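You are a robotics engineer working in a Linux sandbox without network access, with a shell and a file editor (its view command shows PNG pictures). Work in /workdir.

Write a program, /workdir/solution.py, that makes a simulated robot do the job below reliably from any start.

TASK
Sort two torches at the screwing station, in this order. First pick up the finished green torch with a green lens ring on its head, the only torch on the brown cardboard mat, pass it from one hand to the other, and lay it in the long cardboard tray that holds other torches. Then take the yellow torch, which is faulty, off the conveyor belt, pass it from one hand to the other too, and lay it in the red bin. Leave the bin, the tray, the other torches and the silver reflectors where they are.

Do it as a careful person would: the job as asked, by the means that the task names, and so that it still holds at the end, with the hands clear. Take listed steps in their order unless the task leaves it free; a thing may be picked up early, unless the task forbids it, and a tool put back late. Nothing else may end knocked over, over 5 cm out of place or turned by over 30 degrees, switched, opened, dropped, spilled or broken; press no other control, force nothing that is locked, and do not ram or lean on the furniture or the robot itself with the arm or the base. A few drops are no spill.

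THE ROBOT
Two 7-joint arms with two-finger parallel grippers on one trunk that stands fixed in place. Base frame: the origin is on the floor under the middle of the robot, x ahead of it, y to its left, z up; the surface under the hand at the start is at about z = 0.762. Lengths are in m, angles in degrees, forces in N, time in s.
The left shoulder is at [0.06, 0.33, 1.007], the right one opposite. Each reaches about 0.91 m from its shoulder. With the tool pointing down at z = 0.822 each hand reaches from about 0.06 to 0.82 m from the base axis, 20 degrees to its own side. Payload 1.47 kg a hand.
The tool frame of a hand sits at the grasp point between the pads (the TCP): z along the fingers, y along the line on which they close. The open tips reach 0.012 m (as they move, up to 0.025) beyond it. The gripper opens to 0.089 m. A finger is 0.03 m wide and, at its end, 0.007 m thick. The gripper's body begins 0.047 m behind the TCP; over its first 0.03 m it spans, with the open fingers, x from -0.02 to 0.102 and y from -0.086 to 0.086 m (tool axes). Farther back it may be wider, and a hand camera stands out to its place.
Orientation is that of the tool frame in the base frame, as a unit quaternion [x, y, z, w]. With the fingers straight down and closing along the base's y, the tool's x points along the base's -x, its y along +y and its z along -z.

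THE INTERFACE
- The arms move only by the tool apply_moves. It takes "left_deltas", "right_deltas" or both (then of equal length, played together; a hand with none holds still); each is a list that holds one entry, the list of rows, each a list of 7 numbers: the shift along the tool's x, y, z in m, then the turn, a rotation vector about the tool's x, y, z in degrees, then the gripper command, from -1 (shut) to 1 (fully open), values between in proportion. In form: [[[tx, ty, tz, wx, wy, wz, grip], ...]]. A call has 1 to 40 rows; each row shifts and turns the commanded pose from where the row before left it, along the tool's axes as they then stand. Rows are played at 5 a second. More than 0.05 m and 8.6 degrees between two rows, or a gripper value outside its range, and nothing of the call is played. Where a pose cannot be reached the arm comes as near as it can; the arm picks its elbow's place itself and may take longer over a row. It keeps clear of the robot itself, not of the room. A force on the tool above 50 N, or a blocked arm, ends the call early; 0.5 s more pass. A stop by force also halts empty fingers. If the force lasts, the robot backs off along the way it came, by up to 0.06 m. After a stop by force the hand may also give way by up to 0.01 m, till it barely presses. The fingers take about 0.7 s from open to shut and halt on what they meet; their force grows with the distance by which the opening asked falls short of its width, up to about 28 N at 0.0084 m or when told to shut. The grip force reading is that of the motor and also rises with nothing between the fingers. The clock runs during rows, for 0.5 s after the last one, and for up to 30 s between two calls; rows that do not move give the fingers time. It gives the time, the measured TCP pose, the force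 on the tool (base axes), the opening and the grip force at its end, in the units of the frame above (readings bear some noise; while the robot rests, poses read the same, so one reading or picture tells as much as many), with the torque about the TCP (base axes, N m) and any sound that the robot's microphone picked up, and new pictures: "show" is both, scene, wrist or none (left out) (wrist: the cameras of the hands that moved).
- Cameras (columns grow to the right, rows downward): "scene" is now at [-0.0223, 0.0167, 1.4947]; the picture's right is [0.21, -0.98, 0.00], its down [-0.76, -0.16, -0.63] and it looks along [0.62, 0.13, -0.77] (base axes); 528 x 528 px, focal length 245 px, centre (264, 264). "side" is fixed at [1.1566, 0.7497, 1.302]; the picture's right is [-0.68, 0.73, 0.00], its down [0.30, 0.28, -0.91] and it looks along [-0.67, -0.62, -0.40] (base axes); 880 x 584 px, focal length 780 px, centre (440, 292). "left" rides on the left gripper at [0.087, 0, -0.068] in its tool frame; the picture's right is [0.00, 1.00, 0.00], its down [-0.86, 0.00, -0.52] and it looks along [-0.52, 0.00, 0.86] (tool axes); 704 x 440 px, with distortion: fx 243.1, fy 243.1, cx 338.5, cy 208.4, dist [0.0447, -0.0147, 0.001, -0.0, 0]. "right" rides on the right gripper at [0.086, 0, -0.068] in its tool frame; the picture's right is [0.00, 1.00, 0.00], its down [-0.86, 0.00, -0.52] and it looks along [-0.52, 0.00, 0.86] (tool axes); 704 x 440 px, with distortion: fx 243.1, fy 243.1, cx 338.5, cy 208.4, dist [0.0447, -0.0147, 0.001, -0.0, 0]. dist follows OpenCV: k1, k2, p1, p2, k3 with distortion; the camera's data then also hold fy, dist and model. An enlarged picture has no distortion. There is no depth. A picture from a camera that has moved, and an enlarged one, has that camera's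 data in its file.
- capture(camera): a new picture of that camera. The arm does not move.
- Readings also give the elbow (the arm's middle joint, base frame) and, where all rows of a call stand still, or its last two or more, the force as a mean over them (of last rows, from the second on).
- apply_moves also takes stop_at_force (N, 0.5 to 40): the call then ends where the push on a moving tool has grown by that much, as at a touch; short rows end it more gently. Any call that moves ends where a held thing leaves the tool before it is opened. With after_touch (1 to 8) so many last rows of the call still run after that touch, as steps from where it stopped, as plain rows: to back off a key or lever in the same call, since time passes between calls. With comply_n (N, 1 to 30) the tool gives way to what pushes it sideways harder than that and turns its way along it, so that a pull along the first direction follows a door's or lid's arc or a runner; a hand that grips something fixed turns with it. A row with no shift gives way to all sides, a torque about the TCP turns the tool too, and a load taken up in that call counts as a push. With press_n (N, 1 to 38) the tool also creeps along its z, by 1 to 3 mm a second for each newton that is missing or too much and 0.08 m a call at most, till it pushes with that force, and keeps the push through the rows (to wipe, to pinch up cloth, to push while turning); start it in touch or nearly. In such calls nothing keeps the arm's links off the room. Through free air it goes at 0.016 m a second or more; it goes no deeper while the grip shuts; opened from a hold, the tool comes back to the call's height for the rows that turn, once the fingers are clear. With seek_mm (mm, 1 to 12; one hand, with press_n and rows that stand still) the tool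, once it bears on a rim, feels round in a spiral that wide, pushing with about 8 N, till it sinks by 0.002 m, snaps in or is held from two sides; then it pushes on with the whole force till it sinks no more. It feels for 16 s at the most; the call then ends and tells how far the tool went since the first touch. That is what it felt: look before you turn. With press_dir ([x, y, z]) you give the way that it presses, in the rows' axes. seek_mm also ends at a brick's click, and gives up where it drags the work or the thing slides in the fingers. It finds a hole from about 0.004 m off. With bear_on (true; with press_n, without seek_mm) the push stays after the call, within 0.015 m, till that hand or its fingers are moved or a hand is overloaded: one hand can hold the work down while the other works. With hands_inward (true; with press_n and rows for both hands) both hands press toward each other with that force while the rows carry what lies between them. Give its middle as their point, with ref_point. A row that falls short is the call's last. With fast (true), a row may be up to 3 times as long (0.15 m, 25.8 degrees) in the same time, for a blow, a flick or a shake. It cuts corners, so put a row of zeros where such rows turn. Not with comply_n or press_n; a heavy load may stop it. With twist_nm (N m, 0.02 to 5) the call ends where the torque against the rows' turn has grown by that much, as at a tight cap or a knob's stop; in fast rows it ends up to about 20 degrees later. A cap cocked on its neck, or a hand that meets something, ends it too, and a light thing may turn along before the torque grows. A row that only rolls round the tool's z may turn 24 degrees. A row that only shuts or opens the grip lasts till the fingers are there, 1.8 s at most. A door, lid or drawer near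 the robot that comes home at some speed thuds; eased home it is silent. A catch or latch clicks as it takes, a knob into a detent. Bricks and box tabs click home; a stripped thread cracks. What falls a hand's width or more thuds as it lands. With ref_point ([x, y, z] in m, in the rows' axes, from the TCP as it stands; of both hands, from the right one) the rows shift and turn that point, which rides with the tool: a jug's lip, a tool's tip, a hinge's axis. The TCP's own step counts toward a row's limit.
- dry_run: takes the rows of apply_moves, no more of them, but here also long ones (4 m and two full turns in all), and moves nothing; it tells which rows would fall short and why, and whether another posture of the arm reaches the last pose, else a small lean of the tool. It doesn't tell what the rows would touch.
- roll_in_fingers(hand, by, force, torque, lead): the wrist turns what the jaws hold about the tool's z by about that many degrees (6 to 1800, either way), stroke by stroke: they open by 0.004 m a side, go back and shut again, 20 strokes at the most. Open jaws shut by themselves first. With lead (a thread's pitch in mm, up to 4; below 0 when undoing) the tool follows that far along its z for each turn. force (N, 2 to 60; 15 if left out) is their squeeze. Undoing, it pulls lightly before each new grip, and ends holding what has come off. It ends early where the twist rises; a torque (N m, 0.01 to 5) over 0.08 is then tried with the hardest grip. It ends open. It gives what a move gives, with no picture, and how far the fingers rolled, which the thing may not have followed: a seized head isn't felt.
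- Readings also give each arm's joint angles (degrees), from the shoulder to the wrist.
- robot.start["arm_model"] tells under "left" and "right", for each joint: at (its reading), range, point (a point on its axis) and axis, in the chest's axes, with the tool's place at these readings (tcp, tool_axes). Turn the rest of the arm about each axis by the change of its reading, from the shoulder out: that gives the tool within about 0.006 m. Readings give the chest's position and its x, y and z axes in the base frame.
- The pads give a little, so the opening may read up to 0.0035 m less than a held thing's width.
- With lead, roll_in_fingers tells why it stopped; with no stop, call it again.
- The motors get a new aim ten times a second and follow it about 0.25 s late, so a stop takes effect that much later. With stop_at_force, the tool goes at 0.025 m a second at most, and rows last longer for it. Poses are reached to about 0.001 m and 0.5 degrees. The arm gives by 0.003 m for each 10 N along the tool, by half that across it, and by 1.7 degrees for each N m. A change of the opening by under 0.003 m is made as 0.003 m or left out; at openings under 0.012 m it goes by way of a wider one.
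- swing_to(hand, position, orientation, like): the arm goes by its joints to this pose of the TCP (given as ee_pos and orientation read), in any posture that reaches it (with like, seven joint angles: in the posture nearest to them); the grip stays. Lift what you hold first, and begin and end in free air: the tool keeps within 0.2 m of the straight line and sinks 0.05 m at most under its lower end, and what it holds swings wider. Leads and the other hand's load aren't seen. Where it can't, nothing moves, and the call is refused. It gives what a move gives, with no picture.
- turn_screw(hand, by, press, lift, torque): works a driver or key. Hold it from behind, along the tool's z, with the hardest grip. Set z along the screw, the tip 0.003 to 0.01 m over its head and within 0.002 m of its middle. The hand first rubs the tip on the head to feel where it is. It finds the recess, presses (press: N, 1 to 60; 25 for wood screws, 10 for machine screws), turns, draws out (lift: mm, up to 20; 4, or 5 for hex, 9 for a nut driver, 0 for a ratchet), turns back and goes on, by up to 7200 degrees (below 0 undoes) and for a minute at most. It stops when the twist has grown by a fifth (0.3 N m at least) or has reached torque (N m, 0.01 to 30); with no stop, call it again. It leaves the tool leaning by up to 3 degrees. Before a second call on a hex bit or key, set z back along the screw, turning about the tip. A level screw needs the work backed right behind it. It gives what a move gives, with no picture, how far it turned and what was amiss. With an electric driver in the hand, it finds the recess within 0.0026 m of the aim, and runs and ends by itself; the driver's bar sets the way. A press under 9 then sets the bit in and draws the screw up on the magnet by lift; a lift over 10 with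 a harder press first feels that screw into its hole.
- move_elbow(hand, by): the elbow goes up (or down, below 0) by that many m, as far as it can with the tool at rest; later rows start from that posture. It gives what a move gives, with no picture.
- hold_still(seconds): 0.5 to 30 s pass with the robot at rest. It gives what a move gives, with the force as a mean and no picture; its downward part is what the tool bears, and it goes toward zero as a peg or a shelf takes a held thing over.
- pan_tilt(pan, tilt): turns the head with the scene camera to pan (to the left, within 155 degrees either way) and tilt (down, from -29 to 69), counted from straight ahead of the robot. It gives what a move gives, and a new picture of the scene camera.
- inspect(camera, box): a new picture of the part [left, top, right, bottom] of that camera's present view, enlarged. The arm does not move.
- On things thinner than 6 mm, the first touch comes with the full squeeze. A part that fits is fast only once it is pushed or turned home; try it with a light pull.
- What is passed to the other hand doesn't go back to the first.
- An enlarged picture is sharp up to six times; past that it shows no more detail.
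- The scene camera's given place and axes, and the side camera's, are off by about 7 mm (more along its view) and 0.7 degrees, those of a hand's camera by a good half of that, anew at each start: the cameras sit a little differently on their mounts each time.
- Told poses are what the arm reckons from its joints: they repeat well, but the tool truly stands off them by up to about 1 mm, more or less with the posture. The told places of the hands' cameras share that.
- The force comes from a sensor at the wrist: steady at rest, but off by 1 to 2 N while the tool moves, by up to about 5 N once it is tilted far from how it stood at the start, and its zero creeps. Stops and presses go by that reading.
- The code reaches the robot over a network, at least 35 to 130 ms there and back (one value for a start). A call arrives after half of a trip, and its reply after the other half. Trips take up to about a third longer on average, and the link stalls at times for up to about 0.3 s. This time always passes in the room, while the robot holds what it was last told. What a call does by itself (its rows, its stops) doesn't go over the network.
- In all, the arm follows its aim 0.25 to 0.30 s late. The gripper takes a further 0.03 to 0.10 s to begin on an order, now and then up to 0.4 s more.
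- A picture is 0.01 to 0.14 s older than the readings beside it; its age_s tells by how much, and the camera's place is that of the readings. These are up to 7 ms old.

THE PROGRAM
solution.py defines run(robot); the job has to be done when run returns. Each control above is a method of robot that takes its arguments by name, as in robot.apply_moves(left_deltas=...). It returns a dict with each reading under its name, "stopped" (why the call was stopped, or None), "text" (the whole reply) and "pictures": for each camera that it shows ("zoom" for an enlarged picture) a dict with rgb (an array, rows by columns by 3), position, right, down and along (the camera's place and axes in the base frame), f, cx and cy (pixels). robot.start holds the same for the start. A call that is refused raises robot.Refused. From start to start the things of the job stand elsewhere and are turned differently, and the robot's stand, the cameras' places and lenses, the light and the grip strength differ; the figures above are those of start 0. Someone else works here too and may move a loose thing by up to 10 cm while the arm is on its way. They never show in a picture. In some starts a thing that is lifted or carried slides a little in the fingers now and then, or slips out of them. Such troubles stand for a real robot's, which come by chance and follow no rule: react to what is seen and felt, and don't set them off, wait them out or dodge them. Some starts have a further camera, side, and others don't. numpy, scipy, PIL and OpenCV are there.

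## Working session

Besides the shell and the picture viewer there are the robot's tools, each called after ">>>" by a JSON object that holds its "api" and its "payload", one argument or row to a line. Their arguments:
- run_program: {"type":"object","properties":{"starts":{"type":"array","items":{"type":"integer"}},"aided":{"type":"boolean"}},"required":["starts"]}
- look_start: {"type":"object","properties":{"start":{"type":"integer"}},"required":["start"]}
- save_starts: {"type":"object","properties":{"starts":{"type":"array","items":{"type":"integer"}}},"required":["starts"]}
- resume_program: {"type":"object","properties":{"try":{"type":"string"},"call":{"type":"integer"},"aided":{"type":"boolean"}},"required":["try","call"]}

Start 0 reads:
time: 0.0
left_ee_pos: [0.4605, 0.2428, 1.0566]
left_orientation: [-0.001, 1.0, 0.001, -0.001]
left_contact_force: [0.0, 0.0, 0.0]
left_wrist_torque: [0.0, 0.0, 0.0]
left_grip_width: 0.0887
left_gripper_force: 0.1
left_joint angles: [69.2, -21.5, -47.7, 115.7, -16.1, 79.6, -153.4]
left_elbow: [0.07, 0.414, 1.2929]
right_ee_pos: [0.4315, -0.1685, 1.0312]
right_orientation: [0.0, 1.0, 0.0, 0.0]
right_contact_force: [0.0, 0.0, 0.0]
right_wrist_torque: [0.0, 0.0, 0.0]
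right_grip_width: 0.0887
right_gripper_force: 0.0
right_joint angles: [82.5, -23.9, -49.9, 120.5, -18.6, 76.2, -140.2]
right_elbow: [0.0879, -0.422, 1.289]
chest position: [0.0, -0.0, 1.0069]
chest axes: [[1.0, -0.0002, 0.0], [0.0002, 1.0, 0.0], [0.0, 0.0, 1.0]]
head pan, tilt: [11.9, 50.8]
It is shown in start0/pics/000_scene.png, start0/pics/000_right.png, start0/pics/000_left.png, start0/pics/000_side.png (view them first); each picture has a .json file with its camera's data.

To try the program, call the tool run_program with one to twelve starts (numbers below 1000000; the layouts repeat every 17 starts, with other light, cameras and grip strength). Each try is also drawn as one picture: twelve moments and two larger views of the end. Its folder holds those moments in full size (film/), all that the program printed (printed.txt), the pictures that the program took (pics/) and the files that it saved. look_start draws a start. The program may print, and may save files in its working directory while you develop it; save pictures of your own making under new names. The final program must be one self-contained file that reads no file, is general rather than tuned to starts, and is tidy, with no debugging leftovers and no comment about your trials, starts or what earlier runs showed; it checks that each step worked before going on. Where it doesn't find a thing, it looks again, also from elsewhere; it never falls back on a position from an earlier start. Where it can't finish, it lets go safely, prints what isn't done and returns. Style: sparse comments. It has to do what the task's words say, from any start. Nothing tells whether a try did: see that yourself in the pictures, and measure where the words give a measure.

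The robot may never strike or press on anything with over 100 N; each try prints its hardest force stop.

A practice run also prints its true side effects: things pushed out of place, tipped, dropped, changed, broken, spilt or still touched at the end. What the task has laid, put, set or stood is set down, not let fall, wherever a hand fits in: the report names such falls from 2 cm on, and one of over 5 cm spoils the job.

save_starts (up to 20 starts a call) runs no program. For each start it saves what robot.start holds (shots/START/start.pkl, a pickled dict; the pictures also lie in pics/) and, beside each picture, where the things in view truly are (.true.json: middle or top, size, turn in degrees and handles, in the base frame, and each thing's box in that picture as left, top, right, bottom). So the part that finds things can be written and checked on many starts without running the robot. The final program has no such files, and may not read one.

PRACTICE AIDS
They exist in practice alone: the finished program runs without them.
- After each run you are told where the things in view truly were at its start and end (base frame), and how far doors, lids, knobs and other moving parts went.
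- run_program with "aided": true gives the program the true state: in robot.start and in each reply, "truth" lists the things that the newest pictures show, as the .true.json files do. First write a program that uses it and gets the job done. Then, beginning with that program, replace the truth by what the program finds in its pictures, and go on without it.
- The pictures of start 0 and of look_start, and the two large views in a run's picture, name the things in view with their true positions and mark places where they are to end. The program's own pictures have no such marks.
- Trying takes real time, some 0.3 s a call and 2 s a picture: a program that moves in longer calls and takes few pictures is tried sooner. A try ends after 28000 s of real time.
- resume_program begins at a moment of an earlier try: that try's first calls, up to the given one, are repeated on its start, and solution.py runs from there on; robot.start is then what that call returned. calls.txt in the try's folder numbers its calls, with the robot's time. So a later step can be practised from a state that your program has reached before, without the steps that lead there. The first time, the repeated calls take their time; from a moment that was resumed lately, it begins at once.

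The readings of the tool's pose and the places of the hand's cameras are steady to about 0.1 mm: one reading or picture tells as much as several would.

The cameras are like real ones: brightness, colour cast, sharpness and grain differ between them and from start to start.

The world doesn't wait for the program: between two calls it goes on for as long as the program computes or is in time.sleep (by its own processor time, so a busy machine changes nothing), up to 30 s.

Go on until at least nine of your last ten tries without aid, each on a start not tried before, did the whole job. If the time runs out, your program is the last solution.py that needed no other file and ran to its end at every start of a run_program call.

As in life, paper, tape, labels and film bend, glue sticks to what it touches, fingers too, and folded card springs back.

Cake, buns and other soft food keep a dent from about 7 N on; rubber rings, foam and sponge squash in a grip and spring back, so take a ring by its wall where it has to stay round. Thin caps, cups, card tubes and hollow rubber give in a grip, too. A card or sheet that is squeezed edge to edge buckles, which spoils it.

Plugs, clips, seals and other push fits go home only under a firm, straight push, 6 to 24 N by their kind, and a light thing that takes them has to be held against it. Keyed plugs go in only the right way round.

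```bash
cd /workdir && ls -laR . | head -60 && cat start0/pics/*.json | head -200; nproc; free -g; python3 -c "import numpy, scipy, cv2, PIL; print(numpy.__version__, scipy.__version__, cv2.__version__, PIL.__version__)"; pip list 2>/dev/null
```

```text
.:
total 16
drwxr-xr-x  4 agent agent 4096 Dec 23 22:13 .
drwxr-xr-x 22 root  root  4096 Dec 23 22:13 ..
drwxr-xr-x  2 agent agent 4096 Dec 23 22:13 pics
drwxr-xr-x  3 agent agent 4096 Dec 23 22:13 start0

./pics:
total 8
drwxr-xr-x 2 agent agent 4096 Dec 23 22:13 .
drwxr-xr-x 4 agent agent 4096 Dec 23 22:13 ..

./start0:
total 12
drwxr-xr-x 3 agent agent 4096 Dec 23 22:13 .
drwxr-xr-x 4 agent agent 4096 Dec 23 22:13 ..
drwxr-xr-x 2 agent agent 4096 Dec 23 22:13 pics

./start0/pics:
total 2156
drwxr-xr-x 2 agent agent   4096 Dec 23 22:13 .
drwxr-xr-x 3 agent agent   4096 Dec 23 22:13 ..
-rw-r--r-- 1 agent agent    270 Jan  1  1970 000_left.json
-rw-r--r-- 1 agent agent 448604 Jan  1  1970 000_left.png
-rw-r--r-- 1 agent agent    269 Jan  1  1970 000_right.json
-rw-r--r-- 1 agent agent 476687 Jan  1  1970 000_right.png
-rw-r--r-- 1 agent agent    198 Jan  1  1970 000_scene.json
-rw-r--r-- 1 agent agent 463283 Jan  1  1970 000_scene.png
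-rw-r--r-- 1 agent agent    195 Jan  1  1970 000_side.json
-rw-r--r-- 1 agent agent 785721 Jan  1  1970 000_side.png
{"position": [0.3734, 0.2426, 1.1255], "right": [-0.0012, 1.0, 0.0013], "down": [0.8563, 0.0003, 0.5165], "along": [0.5165, 0.0017, -0.8563], "f": 243.1, "cx": 338.5, "cy": 208.4, "fy": 243.1, "dist": [0.0447, -0.0147, 0.001, -0.0, 0], "model": "radial", "age_s": 0.129}{"position": [0.3454, -0.1691, 1.0986], "right": [0.0009, 1.0, -0.0006], "down": [0.856, -0.0004, 0.517], "along": [0.517, -0.0009, -0.856], "f": 243.1, "cx": 338.5, "cy": 208.4, "fy": 243.1, "dist": [0.0447, -0.0147, 0.001, -0.0, 0], "model": "radial", "age_s": 0.125}{"position": [-0.0223, 0.0167, 1.4947], "right": [0.2053, -0.9787, 0.0], "down": [-0.7583, -0.159, -0.6322], "along": [0.6188, 0.1298, -0.7748], "f": 245.1, "cx": 264.0, "cy": 264.0, "age_s": 0.133}{"position": [1.1566, 0.7497, 1.302], "right": [-0.6813, 0.732, 0.0], "down": [0.2957, 0.2753, -0.9148], "along": [-0.6696, -0.6233, -0.404], "f": 780.2, "cx": 440.0, "cy": 292.0, "age_s": 0.115}2
               total        used        free      shared  buff/cache   available
Mem:               3           0           3           0           0           3
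Swap:              0           0           0
2.3.5 1.16.1 4.12.0 12.3.0
```

View /workdir/start0/pics/000_scene.png

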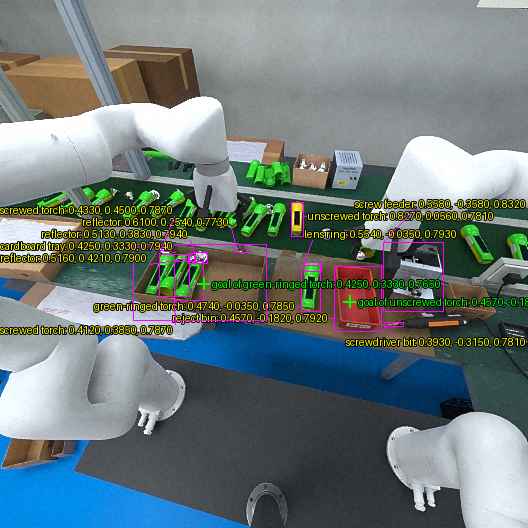

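View /workdir/start0/pics/000_right.png

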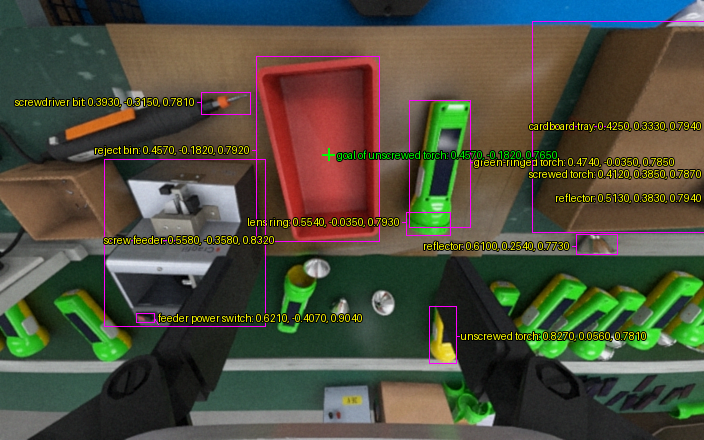

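View /workdir/start0/pics/000_left.png

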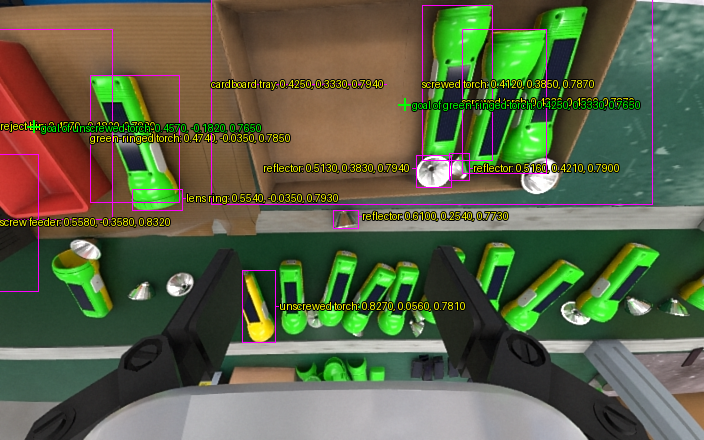

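View /workdir/start0/pics/000_side.png

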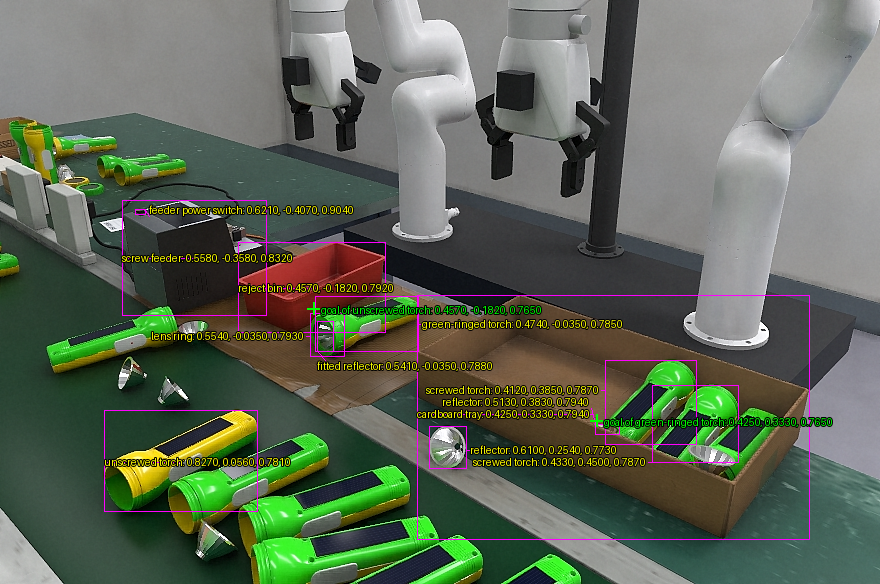

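>>> {"api": "save_starts", "payload": {
  "starts": [0,1,2,3,4,5,6,7,8,9,10,11,12,13,14,15,16]
}}

```text
shots/0: start.pkl, pics/000_scene.true.json, pics/000_right.true.json, pics/000_left.true.json, pics/000_side.true.json
shots/1: start.pkl, pics/000_scene.true.json, pics/000_right.true.json, pics/000_left.true.json, pics/000_side.true.json
shots/2: start.pkl, pics/000_scene.true.json, pics/000_right.true.json, pics/000_left.true.json, pics/000_side.true.json
shots/3: start.pkl, pics/000_scene.true.json, pics/000_right.true.json, pics/000_left.true.json, pics/000_side.true.json
shots/4: start.pkl, pics/000_scene.true.json, pics/000_right.true.json, pics/000_left.true.json, pics/000_side.true.json
shots/5: start.pkl, pics/000_scene.true.json, pics/000_right.true.json, pics/000_left.true.json, pics/000_side.true.json
shots/6: start.pkl, pics/000_scene.true.json, pics/000_right.true.json, pics/000_left.true.json, pics/000_side.true.json
shots/7: start.pkl, pics/000_scene.true.json, pics/000_right.true.json, pics/000_left.true.json, pics/000_side.true.json
shots/8: start.pkl, pics/000_scene.true.json, pics/000_right.true.json, pics/000_left.true.json, pics/000_side.true.json
shots/9: start.pkl, pics/000_scene.true.json, pics/000_right.true.json, pics/000_left.true.json, pics/000_side.true.json
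shots/10: start.pkl, pics/000_scene.true.json, pics/000_right.true.json, pics/000_left.true.json, pics/000_side.true.json
shots/11: start.pkl, pics/000_scene.true.json, pics/000_right.true.json, pics/000_left.true.json, pics/000_side.true.json
shots/12: start.pkl, pics/000_scene.true.json, pics/000_right.true.json, pics/000_left.true.json, pics/000_side.true.json
shots/13: start.pkl, pics/000_scene.true.json, pics/000_right.true.json, pics/000_left.true.json, pics/000_side.true.json
shots/14: start.pkl, pics/000_scene.true.json, pics/000_right.true.json, pics/000_left.true.json, pics/000_side.true.json
shots/15: start.pkl, pics/000_scene.true.json, pics/000_right.true.json, pics/000_left.true.json, pics/000_side.true.json
shots/16: start.pkl, pics/000_scene.true.json, pics/000_right.true.json, pics/000_left.true.json, pics/000_side.true.json
```

```bash
cd /workdir && ls shots/0 shots/0/pics; cat shots/0/pics/000_scene.true.json; echo; cat shots/0/pics/000_side.true.json; echo; python3 -c "
import pickle,numpy as np
s=pickle.load(open('shots/0/start.pkl','rb'))
for k,v in s.items():
    if k=='pictures':
        for c,p in v.items(): print(c,{a:(b if a!='rgb' else b.shape) for a,b in p.items()})
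    else: print(k,':',v)
"
```

```text
shots/0:
pics
start.pkl

shots/0/pics:
000_left.json
000_left.png
000_left.true.json
000_right.json
000_right.png
000_right.true.json
000_scene.json
000_scene.png
000_scene.true.json
000_side.json
000_side.png
000_side.true.json
{"time_s": 0.0, "things": [{"name": "green-ringed torch", "centre": [0.474, -0.035, 0.785], "size": [0.055, 0.055, 0.168], "yaw": -90.0, "tilt": 85, "foot_top_z": [0.75, 0.821], "box": [301, 265, 320, 311]}, {"name": "cardboard tray", "top": [0.425, 0.333, 0.765], "size": [0.39, 0.21], "yaw": -87.0}, {"name": "unscrewed torch", "centre": [0.827, 0.056, 0.781], "size": [0.055, 0.055, 0.168], "yaw": -83.0, "tilt": 86, "foot_top_z": [0.747, 0.814], "box": [291, 202, 303, 236]}, {"name": "red reject bin", "top": [0.457, -0.182, 0.765], "size": [0.098, 0.192], "yaw": -85.0}, {"name": "reject bin", "centre": [0.457, -0.182, 0.792], "size": [0.115, 0.21, 0.06], "yaw": -85.0, "tilt": 0, "foot_top_z": [0.762, 0.822], "box": [334, 266, 381, 331]}, {"name": "screwdriver bit", "centre": [0.393, -0.315, 0.781], "moves": "turns", "axis": [-0.26, 0.97, 0.01], "pivot": [0.382, -0.274, 0.781], "now": -0.0, "shut_open": [0.0, 360.0], "box": [384, 322, 403, 326]}, {"name": "cardboard tray", "centre": [0.425, 0.333, 0.794], "size": [0.405, 0.226, 0.068], "yaw": -87.0, "tilt": 0, "foot_top_z": [0.76, 0.828], "box": [133, 244, 266, 320]}, {"name": "fitted reflector", "centre": [0.541, -0.035, 0.788], "size": [0.046, 0.046, 0.026], "yaw": -90.0, "tilt": 73, "foot_top_z": [0.762, 0.815]}, {"name": "lens ring", "centre": [0.554, -0.035, 0.793], "size": [0.06, 0.06, 0.013], "yaw": -90.0, "tilt": 85, "foot_top_z": [0.761, 0.824], "box": [304, 262, 321, 271]}, {"name": "reflector", "centre": [0.513, 0.383, 0.794], "size": [0.046, 0.046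, 0.026], "yaw": 23.0, "tilt": 18, "foot_top_z": [0.772, 0.815], "box": [194, 252, 207, 263]}, {"name": "screwed torch", "centre": [0.412, 0.385, 0.787], "size": [0.055, 0.055, 0.168], "yaw": 93.0, "tilt": 86, "foot_top_z": [0.753, 0.82], "box": [174, 261, 203, 300]}, {"name": "screw feeder", "centre": [0.558, -0.358, 0.832], "size": [0.124, 0.178, 0.14], "yaw": -94.0, "tilt": 0, "foot_top_z": [0.762, 0.902], "box": [383, 242, 443, 311]}, {"name": "reflector", "centre": [0.61, 0.254, 0.773], "size": [0.046, 0.046, 0.026], "yaw": 50.0, "tilt": 60, "foot_top_z": [0.74, 0.806], "box": [235, 244, 247, 252]}, {"name": "reflector", "centre": [0.516, 0.421, 0.79], "size": [0.046, 0.046, 0.026], "yaw": -48.0, "tilt": 118, "foot_top_z": [0.756, 0.823], "box": [188, 253, 195, 263]}, {"name": "feeder power switch", "centre": [0.621, -0.407, 0.904], "moves": "turns", "axis": [1.0, -0.06, 0.0], "pivot": [0.621, -0.407, 0.904], "now": 12.0, "shut_open": [-12.0, 12.0]}, {"name": "screwed torch", "centre": [0.433, 0.45, 0.787], "size": [0.055, 0.055, 0.168], "yaw": 93.0, "tilt": 86, "foot_top_z": [0.753, 0.82], "box": [159, 254, 189, 296]}]}
{"time_s": 0.0, "things": [{"name": "green-ringed torch", "centre": [0.474, -0.035, 0.785], "size": [0.055, 0.055, 0.168], "yaw": -90.0, "tilt": 85, "foot_top_z": [0.75, 0.821], "box": [315, 296, 418, 351]}, {"name": "cardboard tray", "top": [0.425, 0.333, 0.765], "size": [0.39, 0.21], "yaw": -87.0}, {"name": "unscrewed torch", "centre": [0.827, 0.056, 0.781], "size": [0.055, 0.055, 0.168], "yaw": -83.0, "tilt": 86, "foot_top_z": [0.747, 0.814], "box": [104, 410, 257, 511]}, {"name": "red reject bin", "top": [0.457, -0.182, 0.765], "size": [0.098, 0.192], "yaw": -85.0}, {"name": "reject bin", "centre": [0.457, -0.182, 0.792], "size": [0.115, 0.21, 0.06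], "yaw": -85.0, "tilt": 0, "foot_top_z": [0.762, 0.822], "box": [238, 242, 385, 332]}, {"name": "screwdriver bit", "centre": [0.393, -0.315, 0.781], "moves": "turns", "axis": [-0.26, 0.97, 0.01], "pivot": [0.382, -0.274, 0.781], "now": -0.0, "shut_open": [0.0, 360.0]}, {"name": "cardboard tray", "centre": [0.425, 0.333, 0.794], "size": [0.405, 0.226, 0.068], "yaw": -87.0, "tilt": 0, "foot_top_z": [0.76, 0.828], "box": [417, 295, 809, 539]}, {"name": "fitted reflector", "centre": [0.541, -0.035, 0.788], "size": [0.046, 0.046, 0.026], "yaw": -90.0, "tilt": 73, "foot_top_z": [0.762, 0.815], "box": [317, 321, 333, 351]}, {"name": "lens ring", "centre": [0.554, -0.035, 0.793], "size": [0.06, 0.06, 0.013], "yaw": -90.0, "tilt": 85, "foot_top_z": [0.761, 0.824], "box": [310, 313, 344, 356]}, {"name": "reflector", "centre": [0.513, 0.383, 0.794], "size": [0.046, 0.046, 0.026], "yaw": 23.0, "tilt": 18, "foot_top_z": [0.772, 0.815], "box": [595, 424, 619, 434]}, {"name": "screwed torch", "centre": [0.412, 0.385, 0.787], "size": [0.055, 0.055, 0.168], "yaw": 93.0, "tilt": 86, "foot_top_z": [0.753, 0.82], "box": [605, 360, 696, 444]}, {"name": "screw feeder", "centre": [0.558, -0.358, 0.832], "size": [0.124, 0.178, 0.14], "yaw": -94.0, "tilt": 0, "foot_top_z": [0.762, 0.902], "box": [122, 200, 266, 315]}, {"name": "reflector", "centre": [0.61, 0.254, 0.773], "size": [0.046, 0.046, 0.026], "yaw": 50.0, "tilt": 60, "foot_top_z": [0.74, 0.806], "box": [429, 426, 466, 468]}, {"name": "reflector", "centre": [0.516, 0.421, 0.79], "size": [0.046, 0.046, 0.026], "yaw": -48.0, "tilt": 118, "foot_top_z": [0.756, 0.823]}, {"name": "feeder power switch", "centre": [0.621, -0.407, 0.904], "moves": "turns", "axis": [1.0, -0.06, 0.0], "pivot": [0.621, -0.407, 0.904], "now": 12.0, "shut_open": [-12.0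, 12.0], "box": [135, 209, 145, 214]}, {"name": "screwed torch", "centre": [0.433, 0.45, 0.787], "size": [0.055, 0.055, 0.168], "yaw": 93.0, "tilt": 86, "foot_top_z": [0.753, 0.82], "box": [652, 385, 738, 462]}]}
stopped : None
text : time: 0.0
left_ee_pos: [0.4605, 0.2428, 1.0566]
left_orientation: [-0.001, 1.0, 0.001, -0.001]
left_contact_force: [0.0, 0.0, 0.0]
left_wrist_torque: [0.0, 0.0, 0.0]
left_grip_width: 0.0887
left_gripper_force: 0.1
left_joint angles: [69.2, -21.5, -47.7, 115.7, -16.1, 79.6, -153.4]
left_elbow: [0.07, 0.414, 1.2929]
right_ee_pos: [0.4315, -0.1685, 1.0312]
right_orientation: [0.0, 1.0, 0.0, 0.0]
right_contact_force: [0.0, 0.0, 0.0]
right_wrist_torque: [0.0, 0.0, 0.0]
right_grip_width: 0.0887
right_gripper_force: 0.0
right_joint angles: [82.5, -23.9, -49.9, 120.5, -18.6, 76.2, -140.2]
right_elbow: [0.0879, -0.422, 1.289]
chest position: [0.0, -0.0, 1.0069]
chest axes: [[1.0, -0.0002, 0.0], [0.0002, 1.0, 0.0], [0.0, 0.0, 1.0]]
head pan, tilt: [11.9, 50.8]
time : 0.0
left_ee_pos : [0.4605, 0.2428, 1.0566]
left_orientation : [-0.001, 1.0, 0.001, -0.001]
left_contact_force : [0.0, 0.0, 0.0]
left_wrist_torque : [0.0, 0.0, 0.0]
left_grip_width : 0.0887
left_gripper_force : 0.1
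left_joint angles : [69.2, -21.5, -47.7, 115.7, -16.1, 79.6, -153.4]
left_elbow : [0.07, 0.414, 1.2929]
right_ee_pos : [0.4315, -0.1685, 1.0312]
right_orientation : [0.0, 1.0, 0.0, 0.0]
right_contact_force : [0.0, 0.0, 0.0]
right_wrist_torque : [0.0, 0.0, 0.0]
right_grip_width : 0.0887
right_gripper_force : 0.0
right_joint angles : [82.5, -23.9, -49.9, 120.5, -18.6, 76.2, -140.2]
right_elbow : [0.0879, -0.422, 1.289]
chest position : [0.0, -0.0, 1.0069]
chest axes : [[1.0, -0.0002, 0.0], [0.0002, 1.0, 0.0], [0.0, 0.0, 1.0]]
head pan, tilt : [11.9, 50.8]
scene {'position': array([-0.0223,  0.0167,  1.4947]), 'right': array([ 0.2053, -0.9787,  0.    ]), 'down': array([-0.7583, -0.159 , -0.6322]), 'along': array([ 0.6188,  0.1298, -0.7748]), 'f': 245.1, 'cx': 264.0, 'cy': 264.0, 'age_s': 0.133, 'rgb': (528, 528, 3)}
right {'position': array([ 0.3454, -0.1691,  1.0986]), 'right': array([ 9.e-04,  1.e+00, -6.e-04]), 'down': array([ 8.56e-01, -4.00e-04,  5.17e-01]), 'along': array([ 0.517 , -0.0009, -0.856 ]), 'f': 243.1, 'cx': 338.5, 'cy': 208.4, 'fy': 243.1, 'dist': array([ 0.0447, -0.0147,  0.001 , -0.    ,  0.    ]), 'model': 'radial', 'age_s': 0.125, 'rgb': (440, 704, 3)}
left {'position': array([0.3734, 0.2426, 1.1255]), 'right': array([-0.0012,  1.    ,  0.0013]), 'down': array([8.563e-01, 3.000e-04, 5.165e-01]), 'along': array([ 0.5165,  0.0017, -0.8563]), 'f': 243.1, 'cx': 338.5, 'cy': 208.4, 'fy': 243.1, 'dist': array([ 0.0447, -0.0147,  0.001 , -0.    ,  0.    ]), 'model': 'radial', 'age_s': 0.129, 'rgb': (440, 704, 3)}
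side {'position': array([1.1566, 0.7497, 1.302 ]), 'right': array([-0.6813,  0.732 ,  0.    ]), 'down': array([ 0.2957,  0.2753, -0.9148]), 'along': array([-0.6696, -0.6233, -0.404 ]), 'f': 780.2, 'cx': 440.0, 'cy': 292.0, 'age_s': 0.115, 'rgb': (584, 880, 3)}
arm_model : {'left': {'at': [69.16, -21.54, -47.69, 115.75, -16.1, 79.65, -153.39], 'range': [[-175.0, 175.0], [-116.0, 118.0], [-175.0, 175.0], [-3.0, 181.0], [-175.0, 175.0], [-95.0, 178.0], [-175.0, 175.0]], 'point': [[0.06, 0.33, 0.0], [0.06, 0.33, 0.0], [0.0217, 0.4305, 0.2725], [0.0697, 0.4136, 0.2855], [0.3927, 0.2763, 0.2966], [0.3927, 0.2763, 0.2966], [0.4606, 0.2425, 0.1995]], 'axis': [[0.0, 0.0, -1.0], [0.9346, 0.3557, 0.0], [0.1306, -0.3432, -0.9302], [0.3845, 0.8823, -0.2715], [-0.8799, 0.4392, 0.1814], [0.4468, 0.8946, 0.0012], [0.001, -0.0018, 1.0]], 'slides': [False, False, False, False, False, False, False], 'tcp': [0.4605, 0.2428, 0.0497], 'tool_axes': [[-1.0, -0.0011, 0.001], [-0.0011, 1.0, 0.0018], [-0.001, 0.0018, -1.0]]}, 'right': {'at': [82.51, -23.9, -49.86, 120.51, -18.57, 76.18, -140.17], 'range': [[-175.0, 175.0], [-116.0, 118.0], [-175.0, 175.0], [-3.0, 181.0], [-175.0, 175.0], [-95.0, 178.0], [-175.0, 175.0]], 'point': [[0.06, -0.33, 0.0], [0.06, -0.33, 0.0], [0.0445, -0.4477, 0.2679], [0.0884, -0.4222, 0.2816], [0.3732, -0.2171, 0.271], [0.3732, -0.2171, 0.271], [0.4315, -0.1684, 0.174]], 'axis': [[0.0, 0.0, 1.0], [-0.9915, 0.1303, 0.0], [-0.0528, -0.4017, 0.9143], [-0.5481, 0.777, 0.3097], [0.746, 0.6215, -0.2392], [-0.6401, 0.7683, 0.0004], [-0.0005, 0.0001, -1.0]], 'slides': [False, False, False, False, False, False, False], 'tcp': [0.4314, -0.1684, 0.0242], 'tool_axes': [[-1.0, 0.0007, 0.0005], [0.0007, 1.0, 0.0001], [-0.0005, 0.0001, -1.0]]}}
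```

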